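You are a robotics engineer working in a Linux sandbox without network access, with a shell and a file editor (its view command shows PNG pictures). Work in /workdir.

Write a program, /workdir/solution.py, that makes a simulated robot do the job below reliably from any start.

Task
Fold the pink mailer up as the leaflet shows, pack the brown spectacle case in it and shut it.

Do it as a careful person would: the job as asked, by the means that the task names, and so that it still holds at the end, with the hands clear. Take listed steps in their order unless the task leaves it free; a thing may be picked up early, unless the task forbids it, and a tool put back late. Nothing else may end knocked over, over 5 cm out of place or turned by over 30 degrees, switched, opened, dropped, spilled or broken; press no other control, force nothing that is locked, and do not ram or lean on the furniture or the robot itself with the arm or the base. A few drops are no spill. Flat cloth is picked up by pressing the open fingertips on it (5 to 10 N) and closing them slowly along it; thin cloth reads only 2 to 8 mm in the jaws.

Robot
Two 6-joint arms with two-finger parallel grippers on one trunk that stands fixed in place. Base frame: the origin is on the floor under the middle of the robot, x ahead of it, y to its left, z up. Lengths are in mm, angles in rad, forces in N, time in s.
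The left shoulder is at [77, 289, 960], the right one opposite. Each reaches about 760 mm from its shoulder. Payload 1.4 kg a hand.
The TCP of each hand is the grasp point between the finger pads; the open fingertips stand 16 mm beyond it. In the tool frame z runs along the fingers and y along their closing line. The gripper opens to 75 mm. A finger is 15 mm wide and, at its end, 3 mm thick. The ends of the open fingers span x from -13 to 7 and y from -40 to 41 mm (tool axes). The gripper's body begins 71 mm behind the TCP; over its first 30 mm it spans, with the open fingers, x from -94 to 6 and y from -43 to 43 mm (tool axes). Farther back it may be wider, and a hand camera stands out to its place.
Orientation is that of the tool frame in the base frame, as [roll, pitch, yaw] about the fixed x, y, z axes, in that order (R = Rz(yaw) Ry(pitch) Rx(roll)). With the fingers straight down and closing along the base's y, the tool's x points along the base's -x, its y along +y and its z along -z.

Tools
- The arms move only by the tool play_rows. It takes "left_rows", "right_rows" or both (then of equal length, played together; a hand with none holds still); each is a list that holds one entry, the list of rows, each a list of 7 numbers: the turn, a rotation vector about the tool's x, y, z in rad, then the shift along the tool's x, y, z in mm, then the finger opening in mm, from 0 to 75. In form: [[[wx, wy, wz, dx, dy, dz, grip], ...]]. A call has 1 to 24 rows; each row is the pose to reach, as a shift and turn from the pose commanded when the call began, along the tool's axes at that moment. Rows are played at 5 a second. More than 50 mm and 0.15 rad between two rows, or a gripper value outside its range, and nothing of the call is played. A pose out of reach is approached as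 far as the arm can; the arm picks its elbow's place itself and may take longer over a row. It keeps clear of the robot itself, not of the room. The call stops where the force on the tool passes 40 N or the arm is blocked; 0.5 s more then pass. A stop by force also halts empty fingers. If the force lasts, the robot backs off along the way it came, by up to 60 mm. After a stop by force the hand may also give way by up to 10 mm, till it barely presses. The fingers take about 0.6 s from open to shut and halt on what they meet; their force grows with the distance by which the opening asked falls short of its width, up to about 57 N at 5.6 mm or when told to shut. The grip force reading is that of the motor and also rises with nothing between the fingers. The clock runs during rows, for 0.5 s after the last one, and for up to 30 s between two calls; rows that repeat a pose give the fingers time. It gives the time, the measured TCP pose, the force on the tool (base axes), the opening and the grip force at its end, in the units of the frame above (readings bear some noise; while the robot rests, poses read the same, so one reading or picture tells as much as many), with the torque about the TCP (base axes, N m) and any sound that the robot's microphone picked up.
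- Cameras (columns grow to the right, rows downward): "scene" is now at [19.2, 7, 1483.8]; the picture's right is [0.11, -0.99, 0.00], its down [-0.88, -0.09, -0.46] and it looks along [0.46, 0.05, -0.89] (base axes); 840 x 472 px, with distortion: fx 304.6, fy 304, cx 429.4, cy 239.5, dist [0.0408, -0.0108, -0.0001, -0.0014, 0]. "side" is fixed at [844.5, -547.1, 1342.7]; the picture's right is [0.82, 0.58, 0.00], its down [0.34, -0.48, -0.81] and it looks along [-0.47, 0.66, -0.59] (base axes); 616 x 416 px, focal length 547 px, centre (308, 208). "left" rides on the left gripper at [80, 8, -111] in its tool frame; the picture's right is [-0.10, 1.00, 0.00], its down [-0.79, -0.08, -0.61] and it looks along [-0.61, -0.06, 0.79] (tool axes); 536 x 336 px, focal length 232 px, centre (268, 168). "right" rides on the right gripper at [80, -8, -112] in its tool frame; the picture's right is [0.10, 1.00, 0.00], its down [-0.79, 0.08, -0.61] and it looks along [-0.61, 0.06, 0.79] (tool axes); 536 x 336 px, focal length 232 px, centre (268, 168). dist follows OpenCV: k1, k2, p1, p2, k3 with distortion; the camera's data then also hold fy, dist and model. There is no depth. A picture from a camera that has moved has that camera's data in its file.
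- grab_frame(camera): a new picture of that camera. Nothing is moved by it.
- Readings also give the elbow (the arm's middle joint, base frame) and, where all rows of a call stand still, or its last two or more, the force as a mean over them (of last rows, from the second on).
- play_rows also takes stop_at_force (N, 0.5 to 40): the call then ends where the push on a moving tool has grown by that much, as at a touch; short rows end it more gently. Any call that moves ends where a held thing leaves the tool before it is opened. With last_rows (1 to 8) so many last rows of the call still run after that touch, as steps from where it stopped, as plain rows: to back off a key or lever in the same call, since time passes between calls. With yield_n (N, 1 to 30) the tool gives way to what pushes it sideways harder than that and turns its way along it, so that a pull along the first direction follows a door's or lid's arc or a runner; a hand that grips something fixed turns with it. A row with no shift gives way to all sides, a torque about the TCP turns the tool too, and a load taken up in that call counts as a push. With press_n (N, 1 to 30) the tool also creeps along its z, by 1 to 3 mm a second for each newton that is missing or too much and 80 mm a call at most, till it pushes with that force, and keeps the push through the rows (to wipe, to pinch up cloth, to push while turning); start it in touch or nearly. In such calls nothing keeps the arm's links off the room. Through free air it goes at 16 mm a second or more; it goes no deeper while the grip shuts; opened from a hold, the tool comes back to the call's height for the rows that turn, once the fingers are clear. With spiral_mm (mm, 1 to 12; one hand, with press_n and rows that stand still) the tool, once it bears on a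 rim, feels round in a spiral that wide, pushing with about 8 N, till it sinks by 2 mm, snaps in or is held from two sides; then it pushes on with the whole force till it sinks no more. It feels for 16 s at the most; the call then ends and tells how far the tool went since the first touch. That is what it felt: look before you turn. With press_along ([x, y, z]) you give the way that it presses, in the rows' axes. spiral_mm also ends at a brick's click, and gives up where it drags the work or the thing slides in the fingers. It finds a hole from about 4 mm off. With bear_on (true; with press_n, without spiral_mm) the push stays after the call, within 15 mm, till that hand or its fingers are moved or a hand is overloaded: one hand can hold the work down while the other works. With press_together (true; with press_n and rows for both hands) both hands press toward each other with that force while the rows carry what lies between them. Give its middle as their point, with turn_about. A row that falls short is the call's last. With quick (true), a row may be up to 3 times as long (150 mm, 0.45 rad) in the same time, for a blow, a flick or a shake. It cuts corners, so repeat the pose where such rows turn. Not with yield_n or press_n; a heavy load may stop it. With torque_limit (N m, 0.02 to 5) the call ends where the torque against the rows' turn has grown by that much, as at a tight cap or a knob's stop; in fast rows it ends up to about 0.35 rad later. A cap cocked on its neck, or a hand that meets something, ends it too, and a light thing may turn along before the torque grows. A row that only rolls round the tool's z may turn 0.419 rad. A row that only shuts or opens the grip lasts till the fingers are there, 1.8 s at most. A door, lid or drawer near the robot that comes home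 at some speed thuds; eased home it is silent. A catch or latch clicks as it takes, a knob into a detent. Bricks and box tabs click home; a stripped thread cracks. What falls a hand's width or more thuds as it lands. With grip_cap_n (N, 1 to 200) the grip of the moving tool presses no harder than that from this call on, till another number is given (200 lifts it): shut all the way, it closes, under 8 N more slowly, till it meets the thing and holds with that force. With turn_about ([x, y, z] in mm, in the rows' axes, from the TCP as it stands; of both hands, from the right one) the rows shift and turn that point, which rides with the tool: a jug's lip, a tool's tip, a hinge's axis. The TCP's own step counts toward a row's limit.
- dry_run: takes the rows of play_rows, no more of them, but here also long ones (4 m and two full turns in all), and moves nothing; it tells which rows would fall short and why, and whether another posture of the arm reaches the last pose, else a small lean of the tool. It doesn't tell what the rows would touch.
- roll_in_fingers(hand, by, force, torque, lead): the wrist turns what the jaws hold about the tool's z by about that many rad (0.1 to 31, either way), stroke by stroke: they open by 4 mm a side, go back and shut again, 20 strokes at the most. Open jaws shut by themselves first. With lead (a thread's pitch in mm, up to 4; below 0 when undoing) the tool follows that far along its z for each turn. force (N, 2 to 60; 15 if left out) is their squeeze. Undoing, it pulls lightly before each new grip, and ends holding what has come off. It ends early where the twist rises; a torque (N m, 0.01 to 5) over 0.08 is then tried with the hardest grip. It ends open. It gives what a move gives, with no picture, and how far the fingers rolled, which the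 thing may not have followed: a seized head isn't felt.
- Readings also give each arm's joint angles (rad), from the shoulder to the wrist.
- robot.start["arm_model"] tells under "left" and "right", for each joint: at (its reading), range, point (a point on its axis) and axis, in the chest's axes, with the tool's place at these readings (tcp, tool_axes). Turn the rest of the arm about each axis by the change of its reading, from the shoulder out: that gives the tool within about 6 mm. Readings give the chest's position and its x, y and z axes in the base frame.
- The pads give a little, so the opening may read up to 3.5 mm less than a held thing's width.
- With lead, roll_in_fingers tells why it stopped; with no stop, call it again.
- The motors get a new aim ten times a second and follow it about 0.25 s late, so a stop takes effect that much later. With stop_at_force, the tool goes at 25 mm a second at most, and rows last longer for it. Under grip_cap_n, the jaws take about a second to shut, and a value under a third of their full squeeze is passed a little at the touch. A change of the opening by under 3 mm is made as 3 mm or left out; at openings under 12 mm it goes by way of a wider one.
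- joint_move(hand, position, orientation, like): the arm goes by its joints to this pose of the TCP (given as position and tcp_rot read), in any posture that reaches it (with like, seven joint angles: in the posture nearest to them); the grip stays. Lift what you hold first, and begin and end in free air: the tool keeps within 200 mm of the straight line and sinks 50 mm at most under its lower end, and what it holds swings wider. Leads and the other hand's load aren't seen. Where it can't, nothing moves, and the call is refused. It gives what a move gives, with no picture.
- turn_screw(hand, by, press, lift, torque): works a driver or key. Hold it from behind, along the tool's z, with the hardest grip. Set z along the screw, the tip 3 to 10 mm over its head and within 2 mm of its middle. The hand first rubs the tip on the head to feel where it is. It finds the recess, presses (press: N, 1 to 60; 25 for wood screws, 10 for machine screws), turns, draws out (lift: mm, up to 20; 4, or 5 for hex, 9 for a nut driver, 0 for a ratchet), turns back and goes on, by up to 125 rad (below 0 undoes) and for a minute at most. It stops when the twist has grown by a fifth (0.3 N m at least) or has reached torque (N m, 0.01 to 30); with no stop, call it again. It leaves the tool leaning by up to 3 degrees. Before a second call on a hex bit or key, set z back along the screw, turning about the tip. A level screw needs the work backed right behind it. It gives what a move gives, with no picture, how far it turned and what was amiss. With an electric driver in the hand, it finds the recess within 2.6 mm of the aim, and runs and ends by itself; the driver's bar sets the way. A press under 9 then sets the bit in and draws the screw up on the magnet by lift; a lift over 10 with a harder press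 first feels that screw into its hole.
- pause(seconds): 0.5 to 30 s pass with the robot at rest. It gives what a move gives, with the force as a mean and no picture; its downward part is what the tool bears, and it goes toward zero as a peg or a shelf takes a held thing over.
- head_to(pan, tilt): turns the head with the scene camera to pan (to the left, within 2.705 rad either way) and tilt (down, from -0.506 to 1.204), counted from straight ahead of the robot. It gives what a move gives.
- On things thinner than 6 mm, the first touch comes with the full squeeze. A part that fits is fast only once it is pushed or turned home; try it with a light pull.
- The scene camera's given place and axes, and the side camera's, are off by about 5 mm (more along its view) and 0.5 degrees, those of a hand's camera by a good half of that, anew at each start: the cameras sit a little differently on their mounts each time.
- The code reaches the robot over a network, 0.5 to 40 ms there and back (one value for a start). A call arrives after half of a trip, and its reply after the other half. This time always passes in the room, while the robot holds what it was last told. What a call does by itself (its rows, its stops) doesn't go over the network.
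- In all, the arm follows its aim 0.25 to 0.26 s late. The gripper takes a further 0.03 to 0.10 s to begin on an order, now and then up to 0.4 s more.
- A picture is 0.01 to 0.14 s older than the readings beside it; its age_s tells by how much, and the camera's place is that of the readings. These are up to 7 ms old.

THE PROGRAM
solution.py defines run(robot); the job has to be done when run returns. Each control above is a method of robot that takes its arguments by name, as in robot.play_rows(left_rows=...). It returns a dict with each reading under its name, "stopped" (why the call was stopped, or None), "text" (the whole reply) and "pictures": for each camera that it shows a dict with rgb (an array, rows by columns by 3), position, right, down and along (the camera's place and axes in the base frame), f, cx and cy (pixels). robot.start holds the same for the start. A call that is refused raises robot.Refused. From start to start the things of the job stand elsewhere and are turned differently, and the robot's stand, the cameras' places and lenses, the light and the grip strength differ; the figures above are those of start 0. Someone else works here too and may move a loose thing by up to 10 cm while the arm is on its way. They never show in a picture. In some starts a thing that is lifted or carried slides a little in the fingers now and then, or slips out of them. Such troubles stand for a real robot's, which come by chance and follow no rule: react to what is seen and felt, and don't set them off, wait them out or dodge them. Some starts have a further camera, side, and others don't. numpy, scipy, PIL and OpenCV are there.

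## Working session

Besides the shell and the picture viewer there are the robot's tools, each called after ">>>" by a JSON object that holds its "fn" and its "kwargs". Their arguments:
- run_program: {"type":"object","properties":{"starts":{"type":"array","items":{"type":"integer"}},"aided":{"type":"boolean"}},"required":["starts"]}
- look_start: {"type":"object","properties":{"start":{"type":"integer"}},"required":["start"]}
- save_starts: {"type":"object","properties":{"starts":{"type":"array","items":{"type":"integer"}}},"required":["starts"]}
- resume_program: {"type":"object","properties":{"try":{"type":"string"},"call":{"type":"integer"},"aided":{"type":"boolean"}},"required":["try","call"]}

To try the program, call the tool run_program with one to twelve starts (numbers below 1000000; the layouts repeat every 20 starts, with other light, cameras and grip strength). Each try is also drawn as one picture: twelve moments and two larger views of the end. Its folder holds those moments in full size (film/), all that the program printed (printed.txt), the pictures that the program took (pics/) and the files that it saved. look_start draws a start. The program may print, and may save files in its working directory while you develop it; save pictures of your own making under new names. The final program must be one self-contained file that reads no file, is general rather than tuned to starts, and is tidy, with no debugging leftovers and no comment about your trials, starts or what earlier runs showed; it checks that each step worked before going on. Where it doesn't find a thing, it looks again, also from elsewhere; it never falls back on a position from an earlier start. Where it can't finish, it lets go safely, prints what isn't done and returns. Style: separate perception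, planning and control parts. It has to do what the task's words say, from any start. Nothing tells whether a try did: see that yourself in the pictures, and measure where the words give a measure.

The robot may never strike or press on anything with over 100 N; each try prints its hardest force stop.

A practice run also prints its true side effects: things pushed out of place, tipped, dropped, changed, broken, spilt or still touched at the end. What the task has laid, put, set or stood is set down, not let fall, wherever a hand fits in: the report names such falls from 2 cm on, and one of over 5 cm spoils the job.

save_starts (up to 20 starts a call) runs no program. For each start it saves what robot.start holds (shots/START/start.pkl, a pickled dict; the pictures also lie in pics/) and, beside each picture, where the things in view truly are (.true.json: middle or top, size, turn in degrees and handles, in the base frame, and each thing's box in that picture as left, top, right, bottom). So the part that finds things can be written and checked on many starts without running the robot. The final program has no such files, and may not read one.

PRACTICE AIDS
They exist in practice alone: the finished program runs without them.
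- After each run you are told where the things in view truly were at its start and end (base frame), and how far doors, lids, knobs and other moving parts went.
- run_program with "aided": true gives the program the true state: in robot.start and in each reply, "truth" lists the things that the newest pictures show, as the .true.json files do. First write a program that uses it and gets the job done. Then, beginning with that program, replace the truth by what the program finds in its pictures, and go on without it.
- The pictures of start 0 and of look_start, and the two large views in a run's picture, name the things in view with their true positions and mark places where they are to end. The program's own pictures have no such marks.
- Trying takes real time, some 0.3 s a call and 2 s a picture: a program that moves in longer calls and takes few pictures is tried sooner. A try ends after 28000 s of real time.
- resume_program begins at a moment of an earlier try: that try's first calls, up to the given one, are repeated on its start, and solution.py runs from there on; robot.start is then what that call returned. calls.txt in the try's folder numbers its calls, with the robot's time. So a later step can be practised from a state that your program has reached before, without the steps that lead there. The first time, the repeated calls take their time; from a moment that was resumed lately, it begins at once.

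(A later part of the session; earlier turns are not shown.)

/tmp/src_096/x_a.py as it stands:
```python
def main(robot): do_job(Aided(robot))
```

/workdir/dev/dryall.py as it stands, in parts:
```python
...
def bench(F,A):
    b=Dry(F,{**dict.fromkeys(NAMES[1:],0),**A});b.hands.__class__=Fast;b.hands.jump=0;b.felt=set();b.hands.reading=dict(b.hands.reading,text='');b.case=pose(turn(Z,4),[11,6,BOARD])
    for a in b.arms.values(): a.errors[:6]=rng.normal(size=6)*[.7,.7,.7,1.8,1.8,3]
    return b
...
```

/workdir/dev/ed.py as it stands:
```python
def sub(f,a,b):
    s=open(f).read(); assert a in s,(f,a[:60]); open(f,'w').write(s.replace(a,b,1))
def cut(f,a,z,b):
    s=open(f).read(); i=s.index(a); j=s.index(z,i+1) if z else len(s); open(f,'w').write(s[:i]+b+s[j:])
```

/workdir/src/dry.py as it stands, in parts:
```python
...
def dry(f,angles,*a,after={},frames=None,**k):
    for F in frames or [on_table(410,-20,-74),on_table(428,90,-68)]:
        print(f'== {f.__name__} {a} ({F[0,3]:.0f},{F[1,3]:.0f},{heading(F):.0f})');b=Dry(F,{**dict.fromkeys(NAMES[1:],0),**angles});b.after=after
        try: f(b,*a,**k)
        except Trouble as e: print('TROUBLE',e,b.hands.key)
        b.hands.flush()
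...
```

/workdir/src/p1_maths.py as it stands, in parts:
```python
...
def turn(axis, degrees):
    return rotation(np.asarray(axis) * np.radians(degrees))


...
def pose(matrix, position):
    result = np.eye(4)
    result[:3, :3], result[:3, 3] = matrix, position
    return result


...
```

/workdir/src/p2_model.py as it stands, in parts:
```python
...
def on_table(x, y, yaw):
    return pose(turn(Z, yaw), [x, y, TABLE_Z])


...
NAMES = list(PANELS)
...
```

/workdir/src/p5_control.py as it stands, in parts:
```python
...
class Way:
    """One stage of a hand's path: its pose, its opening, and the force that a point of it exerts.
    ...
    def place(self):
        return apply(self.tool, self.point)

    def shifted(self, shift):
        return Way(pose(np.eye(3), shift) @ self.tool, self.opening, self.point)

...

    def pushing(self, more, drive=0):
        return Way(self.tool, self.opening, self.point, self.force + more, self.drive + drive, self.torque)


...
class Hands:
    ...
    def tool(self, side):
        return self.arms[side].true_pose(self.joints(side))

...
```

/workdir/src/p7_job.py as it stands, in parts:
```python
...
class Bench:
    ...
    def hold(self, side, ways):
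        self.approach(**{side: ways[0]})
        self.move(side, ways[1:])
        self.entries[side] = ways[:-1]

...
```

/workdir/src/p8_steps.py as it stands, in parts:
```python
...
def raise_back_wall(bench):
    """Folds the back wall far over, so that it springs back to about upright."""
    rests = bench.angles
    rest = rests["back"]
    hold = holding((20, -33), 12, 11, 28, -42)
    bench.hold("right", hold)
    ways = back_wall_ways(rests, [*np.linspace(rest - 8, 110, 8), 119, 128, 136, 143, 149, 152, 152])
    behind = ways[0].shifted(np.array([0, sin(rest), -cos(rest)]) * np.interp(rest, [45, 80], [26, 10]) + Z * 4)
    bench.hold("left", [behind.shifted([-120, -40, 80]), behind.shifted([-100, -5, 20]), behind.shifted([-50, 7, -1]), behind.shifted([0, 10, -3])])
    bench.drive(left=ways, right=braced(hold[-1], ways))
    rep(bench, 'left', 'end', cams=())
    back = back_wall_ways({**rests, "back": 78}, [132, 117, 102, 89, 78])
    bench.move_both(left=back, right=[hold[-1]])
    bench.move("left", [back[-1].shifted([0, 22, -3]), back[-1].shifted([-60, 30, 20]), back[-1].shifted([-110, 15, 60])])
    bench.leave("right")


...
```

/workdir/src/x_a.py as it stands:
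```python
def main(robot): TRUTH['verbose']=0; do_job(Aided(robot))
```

```bash
cd /workdir/src; export OMP_NUM_THREADS=1 OPENBLAS_NUM_THREADS=1; python3 - <<'E'
exec(open('/workdir/dev/ed.py').read())
sub('p5_control.py','''    def pushing(self''','''    def swivelled(self, angle):
        matrix = turn(Z, angle) @ self.tool[:3, :3]
        return Way(pose(matrix, self.place() - matrix @ self.point), self.opening, self.point)

    def pushing(self''')
sub('p8_steps.py','''    bench.hold("left", [behind.shifted([-120, -40, 80]), behind.shifted([-100, -5, 20]), behind.shifted([-50, 7, -1]), behind.shifted([0, 10, -3])])
''','''    entry = (([-120, -40, 80], 20), ([-100, -5, 20], 20), ([-55, 7, -1], 12), ([0, 8, -3], 2))
    bench.hold("left", [behind.shifted(shift).swivelled(angle) for shift, angle in entry])
''')
E
cat > /tmp/t2.py <<'E'
exec(open('/workdir/src/dry.py').read())
F=on_table(426,-15,-71)
A={**dict.fromkeys(NAMES[1:],0),'back':46,'front':16,'left inner':24}
dry(raise_back_wall,A,frames=[F,on_table(440,110,-68)])
dry(raise_back_wall,{**A,'back':60},frames=[F])
dry(scoop_back_wall,{**A,'back':0},frames=[F,on_table(440,110,-68)])
E
python3 /tmp/t2.py; cat ../dev/dryall.py
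```

```text
== raise_back_wall () (426,-15,-71)
  raise_back_wall:158 n51 llim=10@13 rlim=9@39 r:front=-0@51
  raise_back_wall:162 n35 lleaf=-21@31 ltab=9@35 l:LW=-14@35
  raise_back_wall:163 n35 lleaf=-11@1 l:lid=-6@6 l:tuck=2@21 l:LBE=7@30 l:LW=-18@22 r:front=-0@1
  raise_back_wall:166 n11 l:lid=-1@7 l:tuck=2@9 l:LBE=7@3 l:LW=-18@5 r:front=-0@1
  raise_back_wall:167 n14 lleaf=13@9 l:lid=-1@1 l:LW=-12@3
  raise_back_wall:168 n14 rlim=9@14 r:front=-0@1
== raise_back_wall () (440,110,-68)
  raise_back_wall:158 n43 llim=10@7 rlim=10@8 r:front=-0@43
  raise_back_wall:162 n31 lleaf=14@27 ltab=9@31 l:LW=-14@31
  raise_back_wall:163 n35 l:lid=-6@6 l:tuck=2@21 l:LBE=7@30 l:LW=-18@22 r:front=-0@1
  raise_back_wall:166 n11 l:lid=-1@7 l:tuck=2@9 l:LBE=7@3 l:LW=-18@5 r:front=-0@1
  raise_back_wall:167 n14 l:lid=-1@1 l:LW=-12@3
  raise_back_wall:168 n14 r:front=-0@1
== raise_back_wall () (426,-15,-71)
  raise_back_wall:158 n51 llim=10@13 rlim=9@39 r:front=-0@51
  raise_back_wall:162 n33 lleaf=-2@29 l:LW=-8@33
  raise_back_wall:163 n30 lleaf=8@1 l:back=2@24 l:lid=-16@27 l:LBE=0@25 l:LW=-18@19 r:front=-0@1
  raise_back_wall:166 n11 l:back=1@3 l:lid=-17@1 l:LBE=-0@3 l:LW=-18@5 r:front=-0@1
  raise_back_wall:167 n14 lleaf=13@9 l:lid=-7@1 l:LW=-17@1
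  raise_back_wall:168 n14 rlim=9@14 r:front=-0@1
== scoop_back_wall () (426,-15,-71)
  scoop_back_wall:138 n39 llim=10@13 rlim=9@14 rbeam=-10@39 r:front=-6@39
  scoop_back_wall:141 n29 lleaf=-5@22
  scoop_back_wall:143 n20 rbeam=-10@1 r:front=-6@1
  scoop_back_wall:145 n22 lleaf=17@1
== scoop_back_wall () (440,110,-68)
  scoop_back_wall:138 n30 llim=10@7 rlim=10@8 rbeam=1@30 r:front=-6@30
  scoop_back_wall:143 n20 rbeam=1@1 r:front=-6@1
exec(open('/workdir/src/dry.py').read())
import json
rng=np.random.default_rng(int(sys.argv[2]) if len(sys.argv)>2 else 0)
class Fast(DryHands):
    def play(s,paths,**o):
        for side,p in paths.items():
            q=np.array([s.goal[side]]+[x[0] for x in p]);s.jump=max(s.jump,np.abs(np.diff(q,axis=0)).max());s.goal[side],s.load[side],s.opening[side]=p[-1]
SEEN={};_r=Arm.reach;REL=[0]
def reach(a,goal,point,q):
    q0=q;q=a.solve(goal,q,point=point)[0];lim=np.flatnonzero((q<=a.limits[0]+1e-3)|(q>=a.limits[1]-1e-3))
    if 'v' in sys.argv[1] and (len(lim) or (abs(q-q0).max()>.35 and q0 is not a.home)):
        fr=[f for f in traceback.extract_stack() if 'p8' in f.filename][-1];SEEN[(fr.name,fr.lineno,a.side,tuple(lim.tolist()))]=(q.round(1),(apply(goal,point)[2]-740).round())
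    q=_r(a,goal,point,q0);REL[0]=max(REL[0],np.linalg.norm(difference(goal,a.true_pose(q))[:3]));return q
Arm.reach=reach
def bench(F,A):
    b=Dry(F,{**dict.fromkeys(NAMES[1:],0),**A});b.hands.__class__=Fast;b.hands.jump=0;b.felt=set();b.hands.reading=dict(b.hands.reading,text='');b.case=pose(turn(Z,4),[11,6,BOARD])
    for a in b.arms.values(): a.errors[:6]=rng.normal(size=6)*[.7,.7,.7,1.8,1.8,3]
    return b
if 'c' in sys.argv[1]:
  for n in range(20):
    T=json.load(open(f'/workdir/shots/{n}/pics/000_scene.true.json'));T=T if isinstance(T,list) else T['things'];t=[x for x in T if 'spectacle' in x['name']][0];out=f'{n} {t["centre"][:2]} {t["yaw"]}'
    for k in range(3):
        b=bench(on_table(425,-20,-70),{});case=on_table(*t['centre'][:2],t['yaw']);place=apply(on_table(425,88 if n in(1,5,6,9) else -20,-70),PARKING);out+=' | '
        for _ in range(4):
            for side,goal in (('right',place),('right',HANDOVER),('left',HANDOVER)):
                g=case_grasp(b.arms[side],case,goal)
                if g: case=case_frame(b.arms[side],goal,g);out+=side[0]+('P' if goal is place else 'H')+f'{np.degrees(np.arccos(-g.tool[2,2])):.0f}/{abs(g.place()[0]):.0f} ';break
            else:
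                for side in ('right','left'):
                    h=case_hook(b.arms[side],case)
                    if h: case=case@pose(np.eye(3),unit(h.tool[:3,0]*[1,1,0])*95);out+='hook ';break
                else: out+='NONE';break
            if g and goal is place: break
    print(out)
if 's' in sys.argv[1]:
    L={'left inner':21,'right inner':21};W={**L,'front':88,'back':76,'left front ear':-39,'right front ear':-39};E={**W,'back':66,'front':80,**{e:83 for e in EAR_STANCES}};R={**E,'back':80,**roll('right',90,179)};T={**R,**roll('left',90,179),'front':90,'back':90};Wg={**T,'left wing':42,'right wing':42};D={**T,'left wing':94,'right wing':94,'tuck':33}
    ears=lambda s:[f'{s} back ear',f'{s} front ear']
    for f,A,*a in [(lift_side_flap,{},'left'),(lift_side_flap,{},'right'),(lift_front_wall,L),(scoop_back_wall,{**L,'front':22}),(raise_back_wall,{**L,'front':22,'back':43}),(raise_front_wall,{**L,'front':22,'back':78}),(fold_ears,W,'left',ears('left')),(fold_ears,W,'right',ears('right')),(shift_tray,E,None),(crease_side_wall,E,'right'),(square_walls,E),(close_side_wall,{**E,**roll('right',25,56)},'right'),(crease_side_wall,R,'left'),(crease_side_wall,{**R,**roll('left',30,20)},'left'),(close_side_wall,{**R,**roll('left',25,56)},'left'),(centre_case,T),(bend_wings,T),(double_wing,Wg,'left'),(double_wing,{**Wg,'left wing':94},'right'),(bend_tuck,{**D,'tuck':0}),(crease_lid,D),(fold_tuck,{**D,'lid':38}),(shut_lid,{**D,'lid':38,'tuck':64}),(press_lid,{**D,'lid':83,'tuck':95})]:
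        out=''
        if len(sys.argv)>3 and not re.search(sys.argv[3],f.__name__): continue
        for k in range(10):
            pk=A.get('left outer')==90 and f is not centre_case;c=np.array([[(425,-20,-70),(425,88+k//5*45,-70)],[(398,0,-87),(418,80,-82)]][pk][k%2])+rng.uniform(-1,1,3)*[18,18,8];b=bench(on_table(*c),A);REL[0]=0
            try: f(b,*([on_table(398,0,-87)] if a==[None] else a));out+=f' {REL[0]:.0f}'+(f'(j{b.hands.jump:.1f})' if b.hands.jump>.35 else '')
            except Trouble as e: out+=f' X{c.round().astype(int).tolist()}L{[t.lineno for t in traceback.extract_tb(e.__traceback__) if "p8" in t.filename][-1]}'
        print(f.__name__,*a[:1],out,flush=True)
for k,v in SEEN.items(): print(k,v)
```

```bash
cd /workdir/src; python3 - <<'E'
exec(open('/workdir/dev/ed.py').read())
sub('p8_steps.py','(([-120, -40, 80], 20), ([-100, -5, 20], 20), ([-55, 7, -1], 12), ([0, 8, -3], 2))','(([-120, -40, 80], 22), ([-100, -5, 20], 22), ([-58, 6, -1], 15), ([0, 6, -3], 3))')
E
./mk x_a.py
```

```text
(no output)
```

>>> {"fn": "run_program", "kwargs": {"starts": [40,41,43,45,46,47,48,49,50,51,52,55], "aided": true}}

```text
start 40: the program ran to its end; ended at 1312 s after 774 calls; force stops 0; side effects: none; picture: runs/124_start40/film.png
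truly, at the start (base frame, mm): pink mailer middle [401.0, 27.0, 741.0], turned -80.0 degrees; brown spectacle case middle [606.0, -123.0, 756.0], turned -175.0 degrees; pink mailer inside top [405.0, 28.0, 743.0], turned -80.0 degrees; pink mailer right front ear middle [342.0, -105.0, 741.0], turned to -0.0 degrees (shut 90.0, open 0.0); pink mailer right inner wall middle [433.0, -151.0, 741.0], turned to 0.0 degrees (shut 90.0, open 0.0); pink mailer right wall top middle [428.0, -123.0, 741.0], turned to 0.0 degrees (shut 90.0, open 0.0); pink mailer right outer wall middle [423.0, -95.0, 741.0], turned to -0.0 degrees (shut 90.0, open 0.0); pink mailer left front ear middle [301.0, 131.0, 741.0], turned to -0.0 degrees (shut 90.0, open 0.0); pink mailer right back ear middle [501.0, -77.0, 741.0], turned to 0.0 degrees (shut 90.0, open 0.0); pink mailer front wall middle [321.0, 13.0, 741.0], turned to 0.0 degrees (shut 90.0, open 0.0); pink mailer left outer wall middle [380.0, 149.0, 741.0], turned to -0.0 degrees (shut 90.0, open 0.0); pink mailer left wall top middle [375.0, 178.0, 741.0], turned to 0.0 degrees (shut 90.0, open 0.0); pink mailer left inner wall middle [370.0, 206.0, 741.0], turned to 0.0 degrees (shut 90.0, open 0.0); pink mailer back wall middle [482.0, 41.0, 741.0], turned to -0.0 degrees (shut 90.0, open 0.0); pink mailer right lid wing middle [581.0, -48.0, 741.0], turned to 0.0 degrees (shut 90.0, open 0.0); pink mailer left back ear middle [460.0, 159.0, 741.0], turned to 0.0 degrees (shut 90.0, open 0.0)
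truly, at the end (base frame, mm): pink mailer middle [411.0, -38.0, 741.0], turned -118.0 degrees; brown spectacle case middle [429.0, -52.0, 759.0], turned -118.0 degrees; pink mailer inside top [415.0, -40.0, 743.0], turned -118.0 degrees; pink mailer tuck flap middle [400.0, -33.0, 894.0], turned to 59.9 degrees (shut 90.0, open 0.0); pink mailer right lid wing middle [384.0, -121.0, 836.0], turned to 95.6 degrees (shut 90.0, open 0.0); pink mailer left lid wing middle [465.0, 29.0, 836.0], turned to 95.3 degrees (shut 90.0, open 0.0); pink mailer right wall top middle [366.0, -122.0, 793.0], turned to 76.2 degrees (shut 90.0, open 0.0); pink mailer left wall top middle [456.0, 45.0, 792.0], turned to 91.0 degrees (shut 90.0, open 0.0); pink mailer lid middle [440.0, -54.0, 842.0], turned to 24.7 degrees (shut 90.0, open 0.0); pink mailer left front ear middle [428.0, 60.0, 766.0], turned to 89.5 degrees (shut 90.0, open 0.0); pink mailer right outer wall middle [364.0, -125.0, 767.0], turned to 89.6 degrees (shut 90.0, open 0.0); pink mailer right inner wall middle [368.0, -119.0, 769.0], turned to 102.7 degrees (shut 90.0, open 0.0); pink mailer left outer wall middle [458.0, 48.0, 767.0], turned to 89.4 degrees (shut 90.0, open 0.0); pink mailer right front ear middle [338.0, -107.0, 766.0], turned to 89.5 degrees (shut 90.0, open 0.0); pink mailer left inner wall middle [455.0, 42.0, 767.0], turned to 88.2 degrees (shut 90.0, open 0.0); pink mailer right back ear middle [394.0, -137.0, 766.0], turned to 89.5 degrees (shut 90.0, open 0.0)
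truly, parts that move: pink mailer right front ear turns from 90 (shut) to 0 (open) degrees: -0 at the start, -73.5 to 155.7 on the way, 89.5 at the end; pink mailer right inner wall turns from 90 (shut) to 0 (open) degrees: 0 at the start, -0.2 to 121.6 on the way, 102.7 at the end; pink mailer right wall top turns from 90 (shut) to 0 (open) degrees: 0 at the start, -0.1 to 91 on the way, 76.2 at the end; pink mailer right outer wall turns from 90 (shut) to 0 (open) degrees: -0 at the start, -0.1 to 90.9 on the way, 89.6 at the end; pink mailer left front ear turns from 90 (shut) to 0 (open) degrees: -0 at the start, -76.7 to 165 on the way, 89.5 at the end; pink mailer right back ear turns from 90 (shut) to 0 (open) degrees: 0 at the start, -5.7 to 155.3 on the way, 89.5 at the end; pink mailer front wall turns from 90 (shut) to 0 (open) degrees: 0 at the start, 0 to 160.5 on the way, 90.5 at the end; pink mailer left outer wall turns from 90 (shut) to 0 (open) degrees: -0 at the start, -5.6 to 90.5 on the way, 89.4 at the end

start 41: the program ran to its end; ended at 1173 s after 673 calls; force stops 0; side effects: none; picture: runs/124_start41/film.png
truly, at the start (base frame, mm): pink mailer middle [473.0, 84.0, 741.0], turned -68.0 degrees; brown spectacle case middle [722.0, -30.0, 756.0], turned -129.0 degrees; pink mailer inside top [477.0, 86.0, 743.0], turned -68.0 degrees; pink mailer left front ear middle [354.0, 166.0, 741.0], turned to -0.0 degrees (shut 90.0, open 0.0); pink mailer left inner wall middle [407.0, 253.0, 741.0], turned to 0.0 degrees (shut 90.0, open 0.0); pink mailer left wall top middle [417.0, 226.0, 741.0], turned to 0.0 degrees (shut 90.0, open 0.0); pink mailer left outer wall middle [428.0, 199.0, 741.0], turned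 to -0.0 degrees (shut 90.0, open 0.0); pink mailer left back ear middle [504.0, 225.0, 741.0], turned to 0.0 degrees (shut 90.0, open 0.0); pink mailer front wall middle [397.0, 54.0, 741.0], turned to 0.0 degrees (shut 90.0, open 0.0); pink mailer back wall middle [550.0, 114.0, 741.0], turned to -0.0 degrees (shut 90.0, open 0.0); pink mailer left lid wing middle [587.0, 242.0, 741.0], turned to 0.0 degrees (shut 90.0, open 0.0); pink mailer right front ear middle [442.0, -57.0, 741.0], turned to -0.0 degrees (shut 90.0, open 0.0); pink mailer lid middle [624.0, 144.0, 741.0], turned to -0.0 degrees (shut 90.0, open 0.0); pink mailer right outer wall middle [519.0, -31.0, 741.0], turned to -0.0 degrees (shut 90.0, open 0.0); pink mailer right back ear middle [592.0, 3.0, 741.0], turned to 0.0 degrees (shut 90.0, open 0.0); pink mailer right wall top middle [529.0, -58.0, 741.0], turned to 0.0 degrees (shut 90.0, open 0.0)
truly, at the end (base frame, mm): pink mailer middle [387.0, 63.0, 741.0], turned -88.0 degrees; brown spectacle case middle [394.0, 61.0, 759.0], turned -85.0 degrees; pink mailer inside top [391.0, 63.0, 743.0], turned -88.0 degrees; pink mailer left wall top middle [383.0, 158.0, 793.0], turned to 85.3 degrees (shut 90.0, open 0.0); pink mailer left front ear middle [351.0, 156.0, 766.0], turned to 89.5 degrees (shut 90.0, open 0.0); pink mailer left outer wall middle [383.0, 161.0, 767.0], turned to 89.5 degrees (shut 90.0, open 0.0); pink mailer left inner wall middle [383.0, 154.0, 768.0], turned to 93.9 degrees (shut 90.0, open 0.0); pink mailer left lid wing middle [383.0, 148.0, 772.0], turned to 95.9 degrees (shut 90.0, open 0.0); pink mailer left back ear middle [415.0, 159.0, 765.0], turned to 89.5 degrees (shut 90.0, open 0.0); pink mailer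 front wall middle [330.0, 60.0, 767.0], turned to 89.2 degrees (shut 90.0, open 0.0); pink mailer lid middle [387.0, 63.0, 790.0], turned to 91.1 degrees (shut 90.0, open 0.0); pink mailer tuck flap middle [333.0, 60.0, 766.0], turned to 88.4 degrees (shut 90.0, open 0.0); pink mailer right wall top middle [390.0, -33.0, 793.0], turned to 79.4 degrees (shut 90.0, open 0.0); pink mailer right front ear middle [358.0, -34.0, 766.0], turned to 89.5 degrees (shut 90.0, open 0.0); pink mailer back wall middle [443.0, 65.0, 767.0], turned to 91.3 degrees (shut 90.0, open 0.0); pink mailer right outer wall middle [391.0, -36.0, 767.0], turned to 89.5 degrees (shut 90.0, open 0.0)
truly, parts that move: pink mailer left front ear turns from 90 (shut) to 0 (open) degrees: -0 at the start, -75.1 to 172 on the way, 89.5 at the end; pink mailer left inner wall turns from 90 (shut) to 0 (open) degrees: 0 at the start, -0.1 to 108.1 on the way, 93.9 at the end; pink mailer left wall top turns from 90 (shut) to 0 (open) degrees: 0 at the start, -0.1 to 98.9 on the way, 85.3 at the end; pink mailer left outer wall turns from 90 (shut) to 0 (open) degrees: -0 at the start, -1.7 to 90.5 on the way, 89.5 at the end; pink mailer left back ear turns from 90 (shut) to 0 (open) degrees: 0 at the start, -19 to 156.8 on the way, 89.5 at the end; pink mailer front wall turns from 90 (shut) to 0 (open) degrees: 0 at the start, 0 to 160 on the way, 89.2 at the end; pink mailer back wall turns from 90 (shut) to 0 (open) degrees: -0 at the start, -0.1 to 143.2 on the way, 91.3 at the end; pink mailer left lid wing turns from 90 (shut) to 0 (open) degrees: 0 at the start, 0 to 172 on the way, 95.9 at the end

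start 43: the program ran to its end; ended at 1185 s after 686 calls; force stops 0; side effects: none; picture: runs/124_start43/film.png
truly, at the start (base frame, mm): pink mailer middle [282.0, 93.0, 741.0], turned -40.0 degrees; brown spectacle case middle [563.0, -41.0, 756.0], turned -128.0 degrees; pink mailer inside top [285.0, 96.0, 743.0], turned -40.0 degrees; pink mailer lid middle [387.0, 217.0, 741.0], turned to -0.0 degrees (shut 90.0, open 0.0); pink mailer left lid wing middle [307.0, 286.0, 741.0], turned to 0.0 degrees (shut 90.0, open 0.0); pink mailer back wall middle [335.0, 155.0, 741.0], turned to -0.0 degrees (shut 90.0, open 0.0); pink mailer left back ear middle [242.0, 231.0, 741.0], turned to 0.0 degrees (shut 90.0, open 0.0); pink mailer tuck flap middle [436.0, 276.0, 741.0], turned to -0.0 degrees (shut 90.0, open 0.0); pink mailer left outer wall middle [187.0, 172.0, 741.0], turned to -0.0 degrees (shut 90.0, open 0.0); pink mailer right lid wing middle [468.0, 150.0, 741.0], turned to 0.0 degrees (shut 90.0, open 0.0); pink mailer left wall top middle [165.0, 191.0, 741.0], turned to 0.0 degrees (shut 90.0, open 0.0); pink mailer right back ear middle [426.0, 77.0, 741.0], turned to 0.0 degrees (shut 90.0, open 0.0); pink mailer left inner wall middle [143.0, 209.0, 741.0], turned to 0.0 degrees (shut 90.0, open 0.0); pink mailer right outer wall middle [377.0, 13.0, 741.0], turned to -0.0 degrees (shut 90.0, open 0.0); pink mailer front wall middle [229.0, 30.0, 741.0], turned to 0.0 degrees (shut 90.0, open 0.0); pink mailer left front ear middle [139.0, 108.0, 741.0], turned to -0.0 degrees (shut 90.0, open 0.0)
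truly, at the end (base frame, mm): pink mailer middle [400.0, -18.0, 741.0], turned -93.0 degrees; brown spectacle case middle [405.0, -19.0, 759.0], turned -92.0 degrees; pink mailer inside top [404.0, -19.0, 743.0], turned -93.0 degrees; pink mailer right wall top middle [395.0, -113.0, 793.0], turned to 78.7 degrees (shut 90.0, open 0.0); pink mailer right front ear middle [363.0, -112.0, 766.0], turned to 89.5 degrees (shut 90.0, open 0.0); pink mailer left wall top middle [405.0, 77.0, 792.0], turned to 90.9 degrees (shut 90.0, open 0.0); pink mailer left front ear middle [373.0, 78.0, 766.0], turned to 89.5 degrees (shut 90.0, open 0.0); pink mailer right outer wall middle [395.0, -117.0, 767.0], turned to 89.6 degrees (shut 90.0, open 0.0); pink mailer right inner wall middle [395.0, -110.0, 769.0], turned to 100.3 degrees (shut 90.0, open 0.0); pink mailer left outer wall middle [405.0, 80.0, 767.0], turned to 89.4 degrees (shut 90.0, open 0.0); pink mailer right lid wing middle [395.0, -104.0, 772.0], turned to 94.7 degrees (shut 90.0, open 0.0); leaflet middle [626.0, 327.0, 873.0], turned -38.0 degrees; pink mailer left inner wall middle [405.0, 73.0, 767.0], turned to 88.3 degrees (shut 90.0, open 0.0); pink mailer left lid wing middle [404.0, 67.0, 772.0], turned to 96.1 degrees (shut 90.0, open 0.0); pink mailer right back ear middle [426.0, -115.0, 765.0], turned to 89.5 degrees (shut 90.0, open 0.0); pink mailer left back ear middle [436.0, 75.0, 765.0], turned to 89.5 degrees (shut 90.0, open 0.0)
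truly, parts that move: pink mailer lid turns from 90 (shut) to 0 (open) degrees: -0 at the start, -3.9 to 91 on the way, 91 at the end; pink mailer left lid wing turns from 90 (shut) to 0 (open) degrees: 0 at the start, -1.3 to 172 on the way, 96.1 at the end; pink mailer back wall turns from 90 (shut) to 0 (open) degrees: -0 at the start, -0.2 to 143.3 on the way, 91.4 at the end; pink mailer left back ear turns from 90 (shut) to 0 (open) degrees: 0 at the start, -18.7 to 161 on the way, 89.5 at the end; pink mailer tuck flap turns from 90 (shut) to 0 (open) degrees: -0 at the start, -0 to 133.4 on the way, 88.5 at the end; pink mailer left outer wall turns from 90 (shut) to 0 (open) degrees: -0 at the start, -4.4 to 90.5 on the way, 89.4 at the end; pink mailer right lid wing turns from 90 (shut) to 0 (open) degrees: 0 at the start, 0 to 172 on the way, 94.7 at the end; pink mailer left wall top turns from 90 (shut) to 0 (open) degrees: 0 at the start, -0.1 to 103 on the way, 90.9 at the end

start 45: the program ran to its end; ended at 1149 s after 657 calls; force stops 0; side effects: none; picture: runs/124_start45/film.png
truly, at the start (base frame, mm): pink mailer middle [370.0, 111.0, 741.0], turned -59.0 degrees; brown spectacle case middle [672.0, -19.0, 756.0], turned -26.0 degrees; pink mailer inside top [374.0, 113.0, 743.0], turned -59.0 degrees; pink mailer left outer wall middle [307.0, 217.0, 741.0], turned to -0.0 degrees (shut 90.0, open 0.0); pink mailer left front ear middle [240.0, 172.0, 741.0], turned to -0.0 degrees (shut 90.0, open 0.0); pink mailer left wall top middle [292.0, 242.0, 741.0], turned to 0.0 degrees (shut 90.0, open 0.0); pink mailer left inner wall middle [278.0, 266.0, 741.0], turned to 0.0 degrees (shut 90.0, open 0.0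); pink mailer front wall middle [300.0, 69.0, 741.0], turned to 0.0 degrees (shut 90.0, open 0.0); pink mailer left back ear middle [379.0, 255.0, 741.0], turned to 0.0 degrees (shut 90.0, open 0.0); pink mailer back wall middle [441.0, 153.0, 741.0], turned to -0.0 degrees (shut 90.0, open 0.0); pink mailer left lid wing middle [457.0, 285.0, 741.0], turned to 0.0 degrees (shut 90.0, open 0.0); pink mailer right front ear middle [362.0, -33.0, 741.0], turned to -0.0 degrees (shut 90.0, open 0.0); pink mailer right outer wall middle [434.0, 4.0, 741.0], turned to -0.0 degrees (shut 90.0, open 0.0); pink mailer lid middle [510.0, 194.0, 741.0], turned to -0.0 degrees (shut 90.0, open 0.0); pink mailer right back ear middle [501.0, 49.0, 741.0], turned to 0.0 degrees (shut 90.0, open 0.0); pink mailer right wall top middle [448.0, -21.0, 741.0], turned to 0.0 degrees (shut 90.0, open 0.0)
truly, at the end (base frame, mm): pink mailer middle [431.0, 32.0, 741.0], turned -83.0 degrees; brown spectacle case middle [438.0, 32.0, 759.0], turned 97.0 degrees; pink mailer inside top [435.0, 33.0, 743.0], turned -83.0 degrees; pink mailer left wall top middle [419.0, 127.0, 793.0], turned to 85.3 degrees (shut 90.0, open 0.0); pink mailer left front ear middle [387.0, 122.0, 766.0], turned to 89.5 degrees (shut 90.0, open 0.0); pink mailer left outer wall middle [418.0, 130.0, 767.0], turned to 89.5 degrees (shut 90.0, open 0.0); pink mailer left inner wall middle [419.0, 123.0, 768.0], turned to 93.9 degrees (shut 90.0, open 0.0); pink mailer left lid wing middle [420.0, 117.0, 772.0], turned to 95.8 degrees (shut 90.0, open 0.0); pink mailer left back ear middle [450.0, 130.0, 765.0], turned to 89.5 degrees (shut 90.0, open 0.0); pink mailer right front ear middle [411.0, -66.0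, 766.0], turned to 89.5 degrees (shut 90.0, open 0.0); pink mailer right wall top middle [443.0, -62.0, 793.0], turned to 82.7 degrees (shut 90.0, open 0.0); pink mailer right outer wall middle [443.0, -66.0, 767.0], turned to 89.5 degrees (shut 90.0, open 0.0); pink mailer right inner wall middle [442.0, -59.0, 768.0], turned to 96.4 degrees (shut 90.0, open 0.0); pink mailer right lid wing middle [441.0, -53.0, 772.0], turned to 94.9 degrees (shut 90.0, open 0.0); pink mailer lid middle [431.0, 32.0, 790.0], turned to 91.1 degrees (shut 90.0, open 0.0); pink mailer front wall middle [374.0, 25.0, 767.0], turned to 89.1 degrees (shut 90.0, open 0.0)
truly, parts that move: pink mailer left outer wall turns from 90 (shut) to 0 (open) degrees: -0 at the start, -3.9 to 90.5 on the way, 89.5 at the end; pink mailer left front ear turns from 90 (shut) to 0 (open) degrees: -0 at the start, -74.1 to 154.4 on the way, 89.5 at the end; pink mailer left wall top turns from 90 (shut) to 0 (open) degrees: 0 at the start, 0 to 104.7 on the way, 85.3 at the end; pink mailer left inner wall turns from 90 (shut) to 0 (open) degrees: 0 at the start, -3.4 to 108.7 on the way, 93.9 at the end; pink mailer front wall turns from 90 (shut) to 0 (open) degrees: 0 at the start, 0 to 159.7 on the way, 89.1 at the end; pink mailer left back ear turns from 90 (shut) to 0 (open) degrees: 0 at the start, -17.7 to 160.1 on the way, 89.5 at the end; pink mailer back wall turns from 90 (shut) to 0 (open) degrees: -0 at the start, -0.2 to 142.8 on the way, 91.3 at the end; pink mailer left lid wing turns from 90 (shut) to 0 (open) degrees: 0 at the start, -1.8 to 172 on the way, 95.8 at the end

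start 46: the program ran to its end; ended at 1309 s after 743 calls; force stops 0; side effects: none; picture: runs/124_start46/film.png
truly, at the start (base frame, mm): pink mailer middle [375.0, 155.0, 741.0], turned -53.0 degrees; brown spectacle case middle [625.0, 82.0, 756.0], turned -34.0 degrees; pink mailer inside top [379.0, 157.0, 743.0], turned -53.0 degrees; pink mailer left outer wall middle [301.0, 254.0, 741.0], turned to -0.0 degrees (shut 90.0, open 0.0); pink mailer left wall top middle [283.0, 277.0, 741.0], turned to 0.0 degrees (shut 90.0, open 0.0); pink mailer left inner wall middle [266.0, 300.0, 741.0], turned to 0.0 degrees (shut 90.0, open 0.0); pink mailer left front ear middle [239.0, 202.0, 741.0], turned to -0.0 degrees (shut 90.0, open 0.0); pink mailer left back ear middle [368.0, 299.0, 741.0], turned to 0.0 degrees (shut 90.0, open 0.0); pink mailer front wall middle [310.0, 106.0, 741.0], turned to 0.0 degrees (shut 90.0, open 0.0); pink mailer back wall middle [441.0, 204.0, 741.0], turned to -0.0 degrees (shut 90.0, open 0.0); pink mailer left lid wing middle [443.0, 338.0, 741.0], turned to 0.0 degrees (shut 90.0, open 0.0); pink mailer lid middle [505.0, 253.0, 741.0], turned to -0.0 degrees (shut 90.0, open 0.0); pink mailer right outer wall middle [450.0, 56.0, 741.0], turned to -0.0 degrees (shut 90.0, open 0.0); pink mailer right front ear middle [383.0, 11.0, 741.0], turned to -0.0 degrees (shut 90.0, open 0.0); pink mailer right back ear middle [512.0, 108.0, 741.0], turned to 0.0 degrees (shut 90.0, open 0.0); pink mailer right wall top middle [467.0, 33.0, 741.0], turned to 0.0 degrees (shut 90.0, open 0.0)
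truly, at the end (base frame, mm): pink mailer middle [408.0, 70.0, 741.0], turned -78.0 degrees; brown spectacle case middle [431.0, 75.0, 759.0], turned 106.0 degrees; pink mailer inside top [412.0, 71.0, 743.0], turned -78.0 degrees; pink mailer left lid wing middle [428.0, 162.0, 849.0], turned to 96.0 degrees (shut 90.0, open 0.0); pink mailer tuck flap middle [463.0, 82.0, 924.0], turned to 0.9 degrees (shut 90.0, open 0.0); pink mailer right lid wing middle [466.0, -13.0, 849.0], turned to 67.6 degrees (shut 90.0, open 0.0); pink mailer left wall top middle [389.0, 164.0, 793.0], turned to 89.2 degrees (shut 90.0, open 0.0); pink mailer right wall top middle [428.0, -23.0, 793.0], turned to 77.5 degrees (shut 90.0, open 0.0); pink mailer lid middle [464.0, 82.0, 847.0], turned to 0.1 degrees (shut 90.0, open 0.0); pink mailer right front ear middle [397.0, -29.0, 766.0], turned to 89.5 degrees (shut 90.0, open 0.0); pink mailer left front ear middle [358.0, 157.0, 766.0], turned to 89.5 degrees (shut 90.0, open 0.0); pink mailer left outer wall middle [388.0, 167.0, 767.0], turned to 89.4 degrees (shut 90.0, open 0.0); pink mailer left inner wall middle [389.0, 160.0, 768.0], turned to 90.0 degrees (shut 90.0, open 0.0); pink mailer right outer wall middle [429.0, -26.0, 767.0], turned to 89.6 degrees (shut 90.0, open 0.0); pink mailer right inner wall middle [427.0, -19.0, 769.0], turned to 101.5 degrees (shut 90.0, open 0.0); pink mailer left back ear middle [420.0, 170.0, 766.0], turned to 89.5 degrees (shut 90.0, open 0.0)
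truly, parts that move: pink mailer left outer wall turns from 90 (shut) to 0 (open) degrees: -0 at the start, -2 to 90.5 on the way, 89.4 at the end; pink mailer left wall top turns from 90 (shut) to 0 (open) degrees: 0 at the start, 0 to 98.8 on the way, 89.2 at the end; pink mailer left inner wall turns from 90 (shut) to 0 (open) degrees: 0 at the start, -0.1 to 104.9 on the way, 90 at the end; pink mailer left front ear turns from 90 (shut) to 0 (open) degrees: -0 at the start, -74 to 172 on the way, 89.5 at the end; pink mailer left back ear turns from 90 (shut) to 0 (open) degrees: 0 at the start, -22.5 to 156.5 on the way, 89.5 at the end; pink mailer front wall turns from 90 (shut) to 0 (open) degrees: 0 at the start, 0 to 159.7 on the way, 90.5 at the end; pink mailer back wall turns from 90 (shut) to 0 (open) degrees: -0 at the start, -0.2 to 144.7 on the way, 90 at the end; pink mailer left lid wing turns from 90 (shut) to 0 (open) degrees: 0 at the start, 0 to 172 on the way, 96 at the end

start 47: the program ran to its end; ended at 1220 s after 693 calls; force stops 0; side effects: none; picture: runs/124_start47/film.png
truly, at the start (base frame, mm): pink mailer middle [417.0, -6.0, 741.0], turned -12.0 degrees; brown spectacle case middle [655.0, -174.0, 756.0], turned -77.0 degrees; pink mailer inside top [418.0, -2.0, 743.0], turned -12.0 degrees; pink mailer left wall top middle [268.0, 26.0, 741.0], turned to 0.0 degrees (shut 90.0, open 0.0); pink mailer left inner wall middle [240.0, 32.0, 741.0], turned to 0.0 degrees (shut 90.0, open 0.0); pink mailer left outer wall middle [296.0, 20.0, 741.0], turned to -0.0 degrees (shut 90.0, open 0.0); pink mailer left back ear middle [317.0, 98.0, 741.0], turned to 0.0 degrees (shut 90.0, open 0.0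); pink mailer left front ear middle [284.0, -60.0, 741.0], turned to -0.0 degrees (shut 90.0, open 0.0); pink mailer left lid wing middle [348.0, 177.0, 741.0], turned to 0.0 degrees (shut 90.0, open 0.0); pink mailer front wall middle [400.0, -86.0, 741.0], turned to 0.0 degrees (shut 90.0, open 0.0); pink mailer back wall middle [434.0, 75.0, 741.0], turned to -0.0 degrees (shut 90.0, open 0.0); pink mailer lid middle [451.0, 153.0, 741.0], turned to -0.0 degrees (shut 90.0, open 0.0); pink mailer right front ear middle [518.0, -109.0, 741.0], turned to -0.0 degrees (shut 90.0, open 0.0); pink mailer tuck flap middle [467.0, 228.0, 741.0], turned to -0.0 degrees (shut 90.0, open 0.0); pink mailer right outer wall middle [539.0, -31.0, 741.0], turned to -0.0 degrees (shut 90.0, open 0.0); pink mailer right back ear middle [551.0, 49.0, 741.0], turned to 0.0 degrees (shut 90.0, open 0.0)
truly, at the end (base frame, mm): pink mailer middle [392.0, -14.0, 741.0], turned -90.0 degrees; brown spectacle case middle [401.0, -13.0, 759.0], turned 90.0 degrees; pink mailer inside top [396.0, -14.0, 743.0], turned -90.0 degrees; pink mailer right wall top middle [392.0, -109.0, 793.0], turned to 81.1 degrees (shut 90.0, open 0.0); pink mailer left wall top middle [392.0, 82.0, 793.0], turned to 88.2 degrees (shut 90.0, open 0.0); pink mailer right front ear middle [359.0, -109.0, 766.0], turned to 89.5 degrees (shut 90.0, open 0.0); pink mailer left front ear middle [360.0, 81.0, 766.0], turned to 89.5 degrees (shut 90.0, open 0.0); pink mailer right outer wall middle [392.0, -112.0, 767.0], turned to 89.5 degrees (shut 90.0, open 0.0); pink mailer left outer wall middle [392.0, 85.0, 767.0], turned to 89.4 degrees (shut 90.0, open 0.0); pink mailer right inner wall middle [392.0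, -105.0, 769.0], turned to 98.0 degrees (shut 90.0, open 0.0); pink mailer right lid wing middle [391.0, -99.0, 772.0], turned to 95.1 degrees (shut 90.0, open 0.0); pink mailer left inner wall middle [392.0, 78.0, 768.0], turned to 90.9 degrees (shut 90.0, open 0.0); pink mailer left lid wing middle [391.0, 71.0, 772.0], turned to 96.6 degrees (shut 90.0, open 0.0); pink mailer right back ear middle [423.0, -109.0, 765.0], turned to 89.5 degrees (shut 90.0, open 0.0); pink mailer left back ear middle [423.0, 81.0, 765.0], turned to 89.5 degrees (shut 90.0, open 0.0); leaflet middle [663.0, 300.0, 873.0], turned -36.0 degrees
truly, parts that move: pink mailer left wall top turns from 90 (shut) to 0 (open) degrees: 0 at the start, -0.6 to 97 on the way, 88.2 at the end; pink mailer left inner wall turns from 90 (shut) to 0 (open) degrees: 0 at the start, -0.1 to 105.4 on the way, 90.9 at the end; pink mailer left outer wall turns from 90 (shut) to 0 (open) degrees: -0 at the start, -6.4 to 90.5 on the way, 89.4 at the end; pink mailer left back ear turns from 90 (shut) to 0 (open) degrees: 0 at the start, -22.7 to 157.4 on the way, 89.5 at the end; pink mailer left front ear turns from 90 (shut) to 0 (open) degrees: -0 at the start, -78.1 to 165.1 on the way, 89.5 at the end; pink mailer left lid wing turns from 90 (shut) to 0 (open) degrees: 0 at the start, 0 to 172 on the way, 96.6 at the end; pink mailer front wall turns from 90 (shut) to 0 (open) degrees: 0 at the start, -0.1 to 160.8 on the way, 89.1 at the end; pink mailer back wall turns from 90 (shut) to 0 (open) degrees: -0 at the start, -0 to 145 on the way, 91.4 at the end

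start 48: the program ran to its end; ended at 1206 s after 695 calls; force stops 0; side effects: none; picture: runs/124_start48/film.png
truly, at the start (base frame, mm): pink mailer middle [394.0, 85.0, 741.0], turned -23.0 degrees; brown spectacle case middle [653.0, 0.0, 756.0], turned 94.0 degrees; pink mailer inside top [396.0, 89.0, 743.0], turned -23.0 degrees; pink mailer left back ear middle [315.0, 206.0, 741.0], turned to 0.0 degrees (shut 90.0, open 0.0); pink mailer left lid wing middle [360.0, 277.0, 741.0], turned to 0.0 degrees (shut 90.0, open 0.0); pink mailer front wall middle [363.0, 10.0, 741.0], turned to 0.0 degrees (shut 90.0, open 0.0); pink mailer left outer wall middle [280.0, 133.0, 741.0], turned to -0.0 degrees (shut 90.0, open 0.0); pink mailer left wall top middle [253.0, 144.0, 741.0], turned to 0.0 degrees (shut 90.0, open 0.0); pink mailer left inner wall middle [227.0, 155.0, 741.0], turned to 0.0 degrees (shut 90.0, open 0.0); pink mailer back wall middle [426.0, 161.0, 741.0], turned to -0.0 degrees (shut 90.0, open 0.0); pink mailer lid middle [457.0, 235.0, 741.0], turned to -0.0 degrees (shut 90.0, open 0.0); pink mailer left front ear middle [253.0, 57.0, 741.0], turned to -0.0 degrees (shut 90.0, open 0.0); pink mailer right front ear middle [474.0, -35.0, 741.0], turned to -0.0 degrees (shut 90.0, open 0.0); pink mailer tuck flap middle [487.0, 306.0, 741.0], turned to -0.0 degrees (shut 90.0, open 0.0); pink mailer right outer wall middle [509.0, 37.0, 741.0], turned to -0.0 degrees (shut 90.0, open 0.0); pink mailer right lid wing middle [555.0, 196.0, 741.0], turned to 0.0 degrees (shut 90.0, open 0.0)
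truly, at the end (base frame, mm): pink mailer middle [401.0, -3.0, 741.0], turned -88.0 degrees; brown spectacle case middle [414.0, 1.0, 759.0], turned 95.0 degrees; pink mailer inside top [404.0, -3.0, 743.0], turned -88.0 degrees; pink mailer left wall top middle [398.0, 92.0, 793.0], turned to 87.9 degrees (shut 90.0, open 0.0); pink mailer right wall top middle [403.0, -98.0, 793.0], turned to 80.7 degrees (shut 90.0, open 0.0); pink mailer right front ear middle [371.0, -99.0, 766.0], turned to 89.5 degrees (shut 90.0, open 0.0); pink mailer left front ear middle [365.0, 91.0, 766.0], turned to 89.5 degrees (shut 90.0, open 0.0); pink mailer left outer wall middle [397.0, 96.0, 767.0], turned to 89.4 degrees (shut 90.0, open 0.0); pink mailer right outer wall middle [404.0, -101.0, 767.0], turned to 89.5 degrees (shut 90.0, open 0.0); pink mailer left inner wall middle [398.0, 89.0, 768.0], turned to 91.3 degrees (shut 90.0, open 0.0); pink mailer right inner wall middle [403.0, -94.0, 769.0], turned to 98.4 degrees (shut 90.0, open 0.0); pink mailer left lid wing middle [398.0, 82.0, 772.0], turned to 96.2 degrees (shut 90.0, open 0.0); pink mailer right lid wing middle [403.0, -89.0, 772.0], turned to 93.9 degrees (shut 90.0, open 0.0); pink mailer left back ear middle [429.0, 93.0, 765.0], turned to 89.5 degrees (shut 90.0, open 0.0); pink mailer right back ear middle [435.0, -97.0, 765.0], turned to 89.5 degrees (shut 90.0, open 0.0); pink mailer front wall middle [344.0, -5.0, 767.0], turned to 89.2 degrees (shut 90.0, open 0.0)
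truly, parts that move: pink mailer left back ear turns from 90 (shut) to 0 (open) degrees: 0 at the start, -19.3 to 157.8 on the way, 89.5 at the end; pink mailer left lid wing turns from 90 (shut) to 0 (open) degrees: 0 at the start, 0 to 172 on the way, 96.2 at the end; pink mailer front wall turns from 90 (shut) to 0 (open) degrees: 0 at the start, 0 to 160.7 on the way, 89.2 at the end; pink mailer left outer wall turns from 90 (shut) to 0 (open) degrees: -0 at the start, -6.3 to 90.5 on the way, 89.4 at the end; pink mailer left wall top turns from 90 (shut) to 0 (open) degrees: 0 at the start, -0.1 to 103.4 on the way, 87.9 at the end; pink mailer left inner wall turns from 90 (shut) to 0 (open) degrees: 0 at the start, -1.3 to 108.1 on the way, 91.3 at the end; pink mailer back wall turns from 90 (shut) to 0 (open) degrees: -0 at the start, -0.1 to 143.5 on the way, 91.3 at the end; pink mailer lid turns from 90 (shut) to 0 (open) degrees: -0 at the start, -3.7 to 91.1 on the way, 91.1 at the end

start 49: the program ran to its end; ended at 1198 s after 691 calls; force stops 0; side effects: none; picture: runs/124_start49/film.png
truly, at the start (base frame, mm): pink mailer middle [378.0, 250.0, 741.0], turned -15.0 degrees; brown spectacle case middle [622.0, -6.0, 756.0], turned -87.0 degrees; pink mailer inside top [379.0, 253.0, 743.0], turned -15.0 degrees; pink mailer left outer wall middle [258.0, 282.0, 741.0], turned to -0.0 degrees (shut 90.0, open 0.0); pink mailer left back ear middle [283.0, 358.0, 741.0], turned to 0.0 degrees (shut 90.0, open 0.0); pink mailer left wall top middle [230.0, 289.0, 741.0], turned to 0.0 degrees (shut 90.0, open 0.0); pink mailer left inner wall middle [203.0, 296.0, 741.0], turned to 0.0 degrees (shut 90.0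, open 0.0); pink mailer back wall middle [399.0, 329.0, 741.0], turned to -0.0 degrees (shut 90.0, open 0.0); pink mailer left front ear middle [241.0, 202.0, 741.0], turned to -0.0 degrees (shut 90.0, open 0.0); pink mailer left lid wing middle [318.0, 435.0, 741.0], turned to 0.0 degrees (shut 90.0, open 0.0); pink mailer front wall middle [357.0, 171.0, 741.0], turned to 0.0 degrees (shut 90.0, open 0.0); pink mailer lid middle [420.0, 406.0, 741.0], turned to -0.0 degrees (shut 90.0, open 0.0); pink mailer right back ear middle [514.0, 297.0, 741.0], turned to 0.0 degrees (shut 90.0, open 0.0); pink mailer tuck flap middle [440.0, 481.0, 741.0], turned to -0.0 degrees (shut 90.0, open 0.0); pink mailer right outer wall middle [497.0, 217.0, 741.0], turned to -0.0 degrees (shut 90.0, open 0.0); pink mailer right lid wing middle [522.0, 381.0, 741.0], turned to 0.0 degrees (shut 90.0, open 0.0)
truly, at the end (base frame, mm): pink mailer middle [426.0, 104.0, 741.0], turned -84.0 degrees; brown spectacle case middle [437.0, 104.0, 759.0], turned -83.0 degrees; pink mailer inside top [430.0, 105.0, 743.0], turned -84.0 degrees; pink mailer left wall top middle [415.0, 199.0, 793.0], turned to 89.0 degrees (shut 90.0, open 0.0); pink mailer left front ear middle [383.0, 195.0, 766.0], turned to 89.5 degrees (shut 90.0, open 0.0); pink mailer left outer wall middle [415.0, 202.0, 767.0], turned to 89.4 degrees (shut 90.0, open 0.0); pink mailer left inner wall middle [416.0, 195.0, 768.0], turned to 90.2 degrees (shut 90.0, open 0.0); pink mailer left lid wing middle [416.0, 189.0, 772.0], turned to 95.9 degrees (shut 90.0, open 0.0); pink mailer left back ear middle [446.0, 202.0, 765.0], turned to 89.5 degrees (shut 90.0, open 0.0); pink mailer front wall middle [369.0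, 98.0, 767.0], turned to 89.0 degrees (shut 90.0, open 0.0); pink mailer tuck flap middle [372.0, 98.0, 766.0], turned to 88.6 degrees (shut 90.0, open 0.0); pink mailer lid middle [426.0, 104.0, 790.0], turned to 90.9 degrees (shut 90.0, open 0.0); pink mailer back wall middle [481.0, 111.0, 767.0], turned to 91.5 degrees (shut 90.0, open 0.0); leaflet middle [625.0, 530.0, 873.0], turned -35.0 degrees; pink mailer right wall top middle [436.0, 10.0, 793.0], turned to 74.1 degrees (shut 90.0, open 0.0); pink mailer right lid wing middle [435.0, 19.0, 772.0], turned to 94.1 degrees (shut 90.0, open 0.0)
truly, parts that move: pink mailer left outer wall turns from 90 (shut) to 0 (open) degrees: -0 at the start, -5.2 to 90.5 on the way, 89.4 at the end; pink mailer left back ear turns from 90 (shut) to 0 (open) degrees: 0 at the start, -23 to 159 on the way, 89.5 at the end; pink mailer left wall top turns from 90 (shut) to 0 (open) degrees: 0 at the start, 0 to 104.8 on the way, 89 at the end; pink mailer left inner wall turns from 90 (shut) to 0 (open) degrees: 0 at the start, -3.5 to 109.5 on the way, 90.2 at the end; pink mailer back wall turns from 90 (shut) to 0 (open) degrees: -0 at the start, -0.2 to 144.9 on the way, 91.5 at the end; pink mailer left front ear turns from 90 (shut) to 0 (open) degrees: -0 at the start, -75.8 to 171.9 on the way, 89.5 at the end; pink mailer left lid wing turns from 90 (shut) to 0 (open) degrees: 0 at the start, 0 to 172 on the way, 95.9 at the end; pink mailer front wall turns from 90 (shut) to 0 (open) degrees: 0 at the start, -0.2 to 160.2 on the way, 89 at the end

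start 50: the program ran to its end; ended at 1296 s after 749 calls; force stops 0; side effects: none; picture: runs/124_start50/film.png
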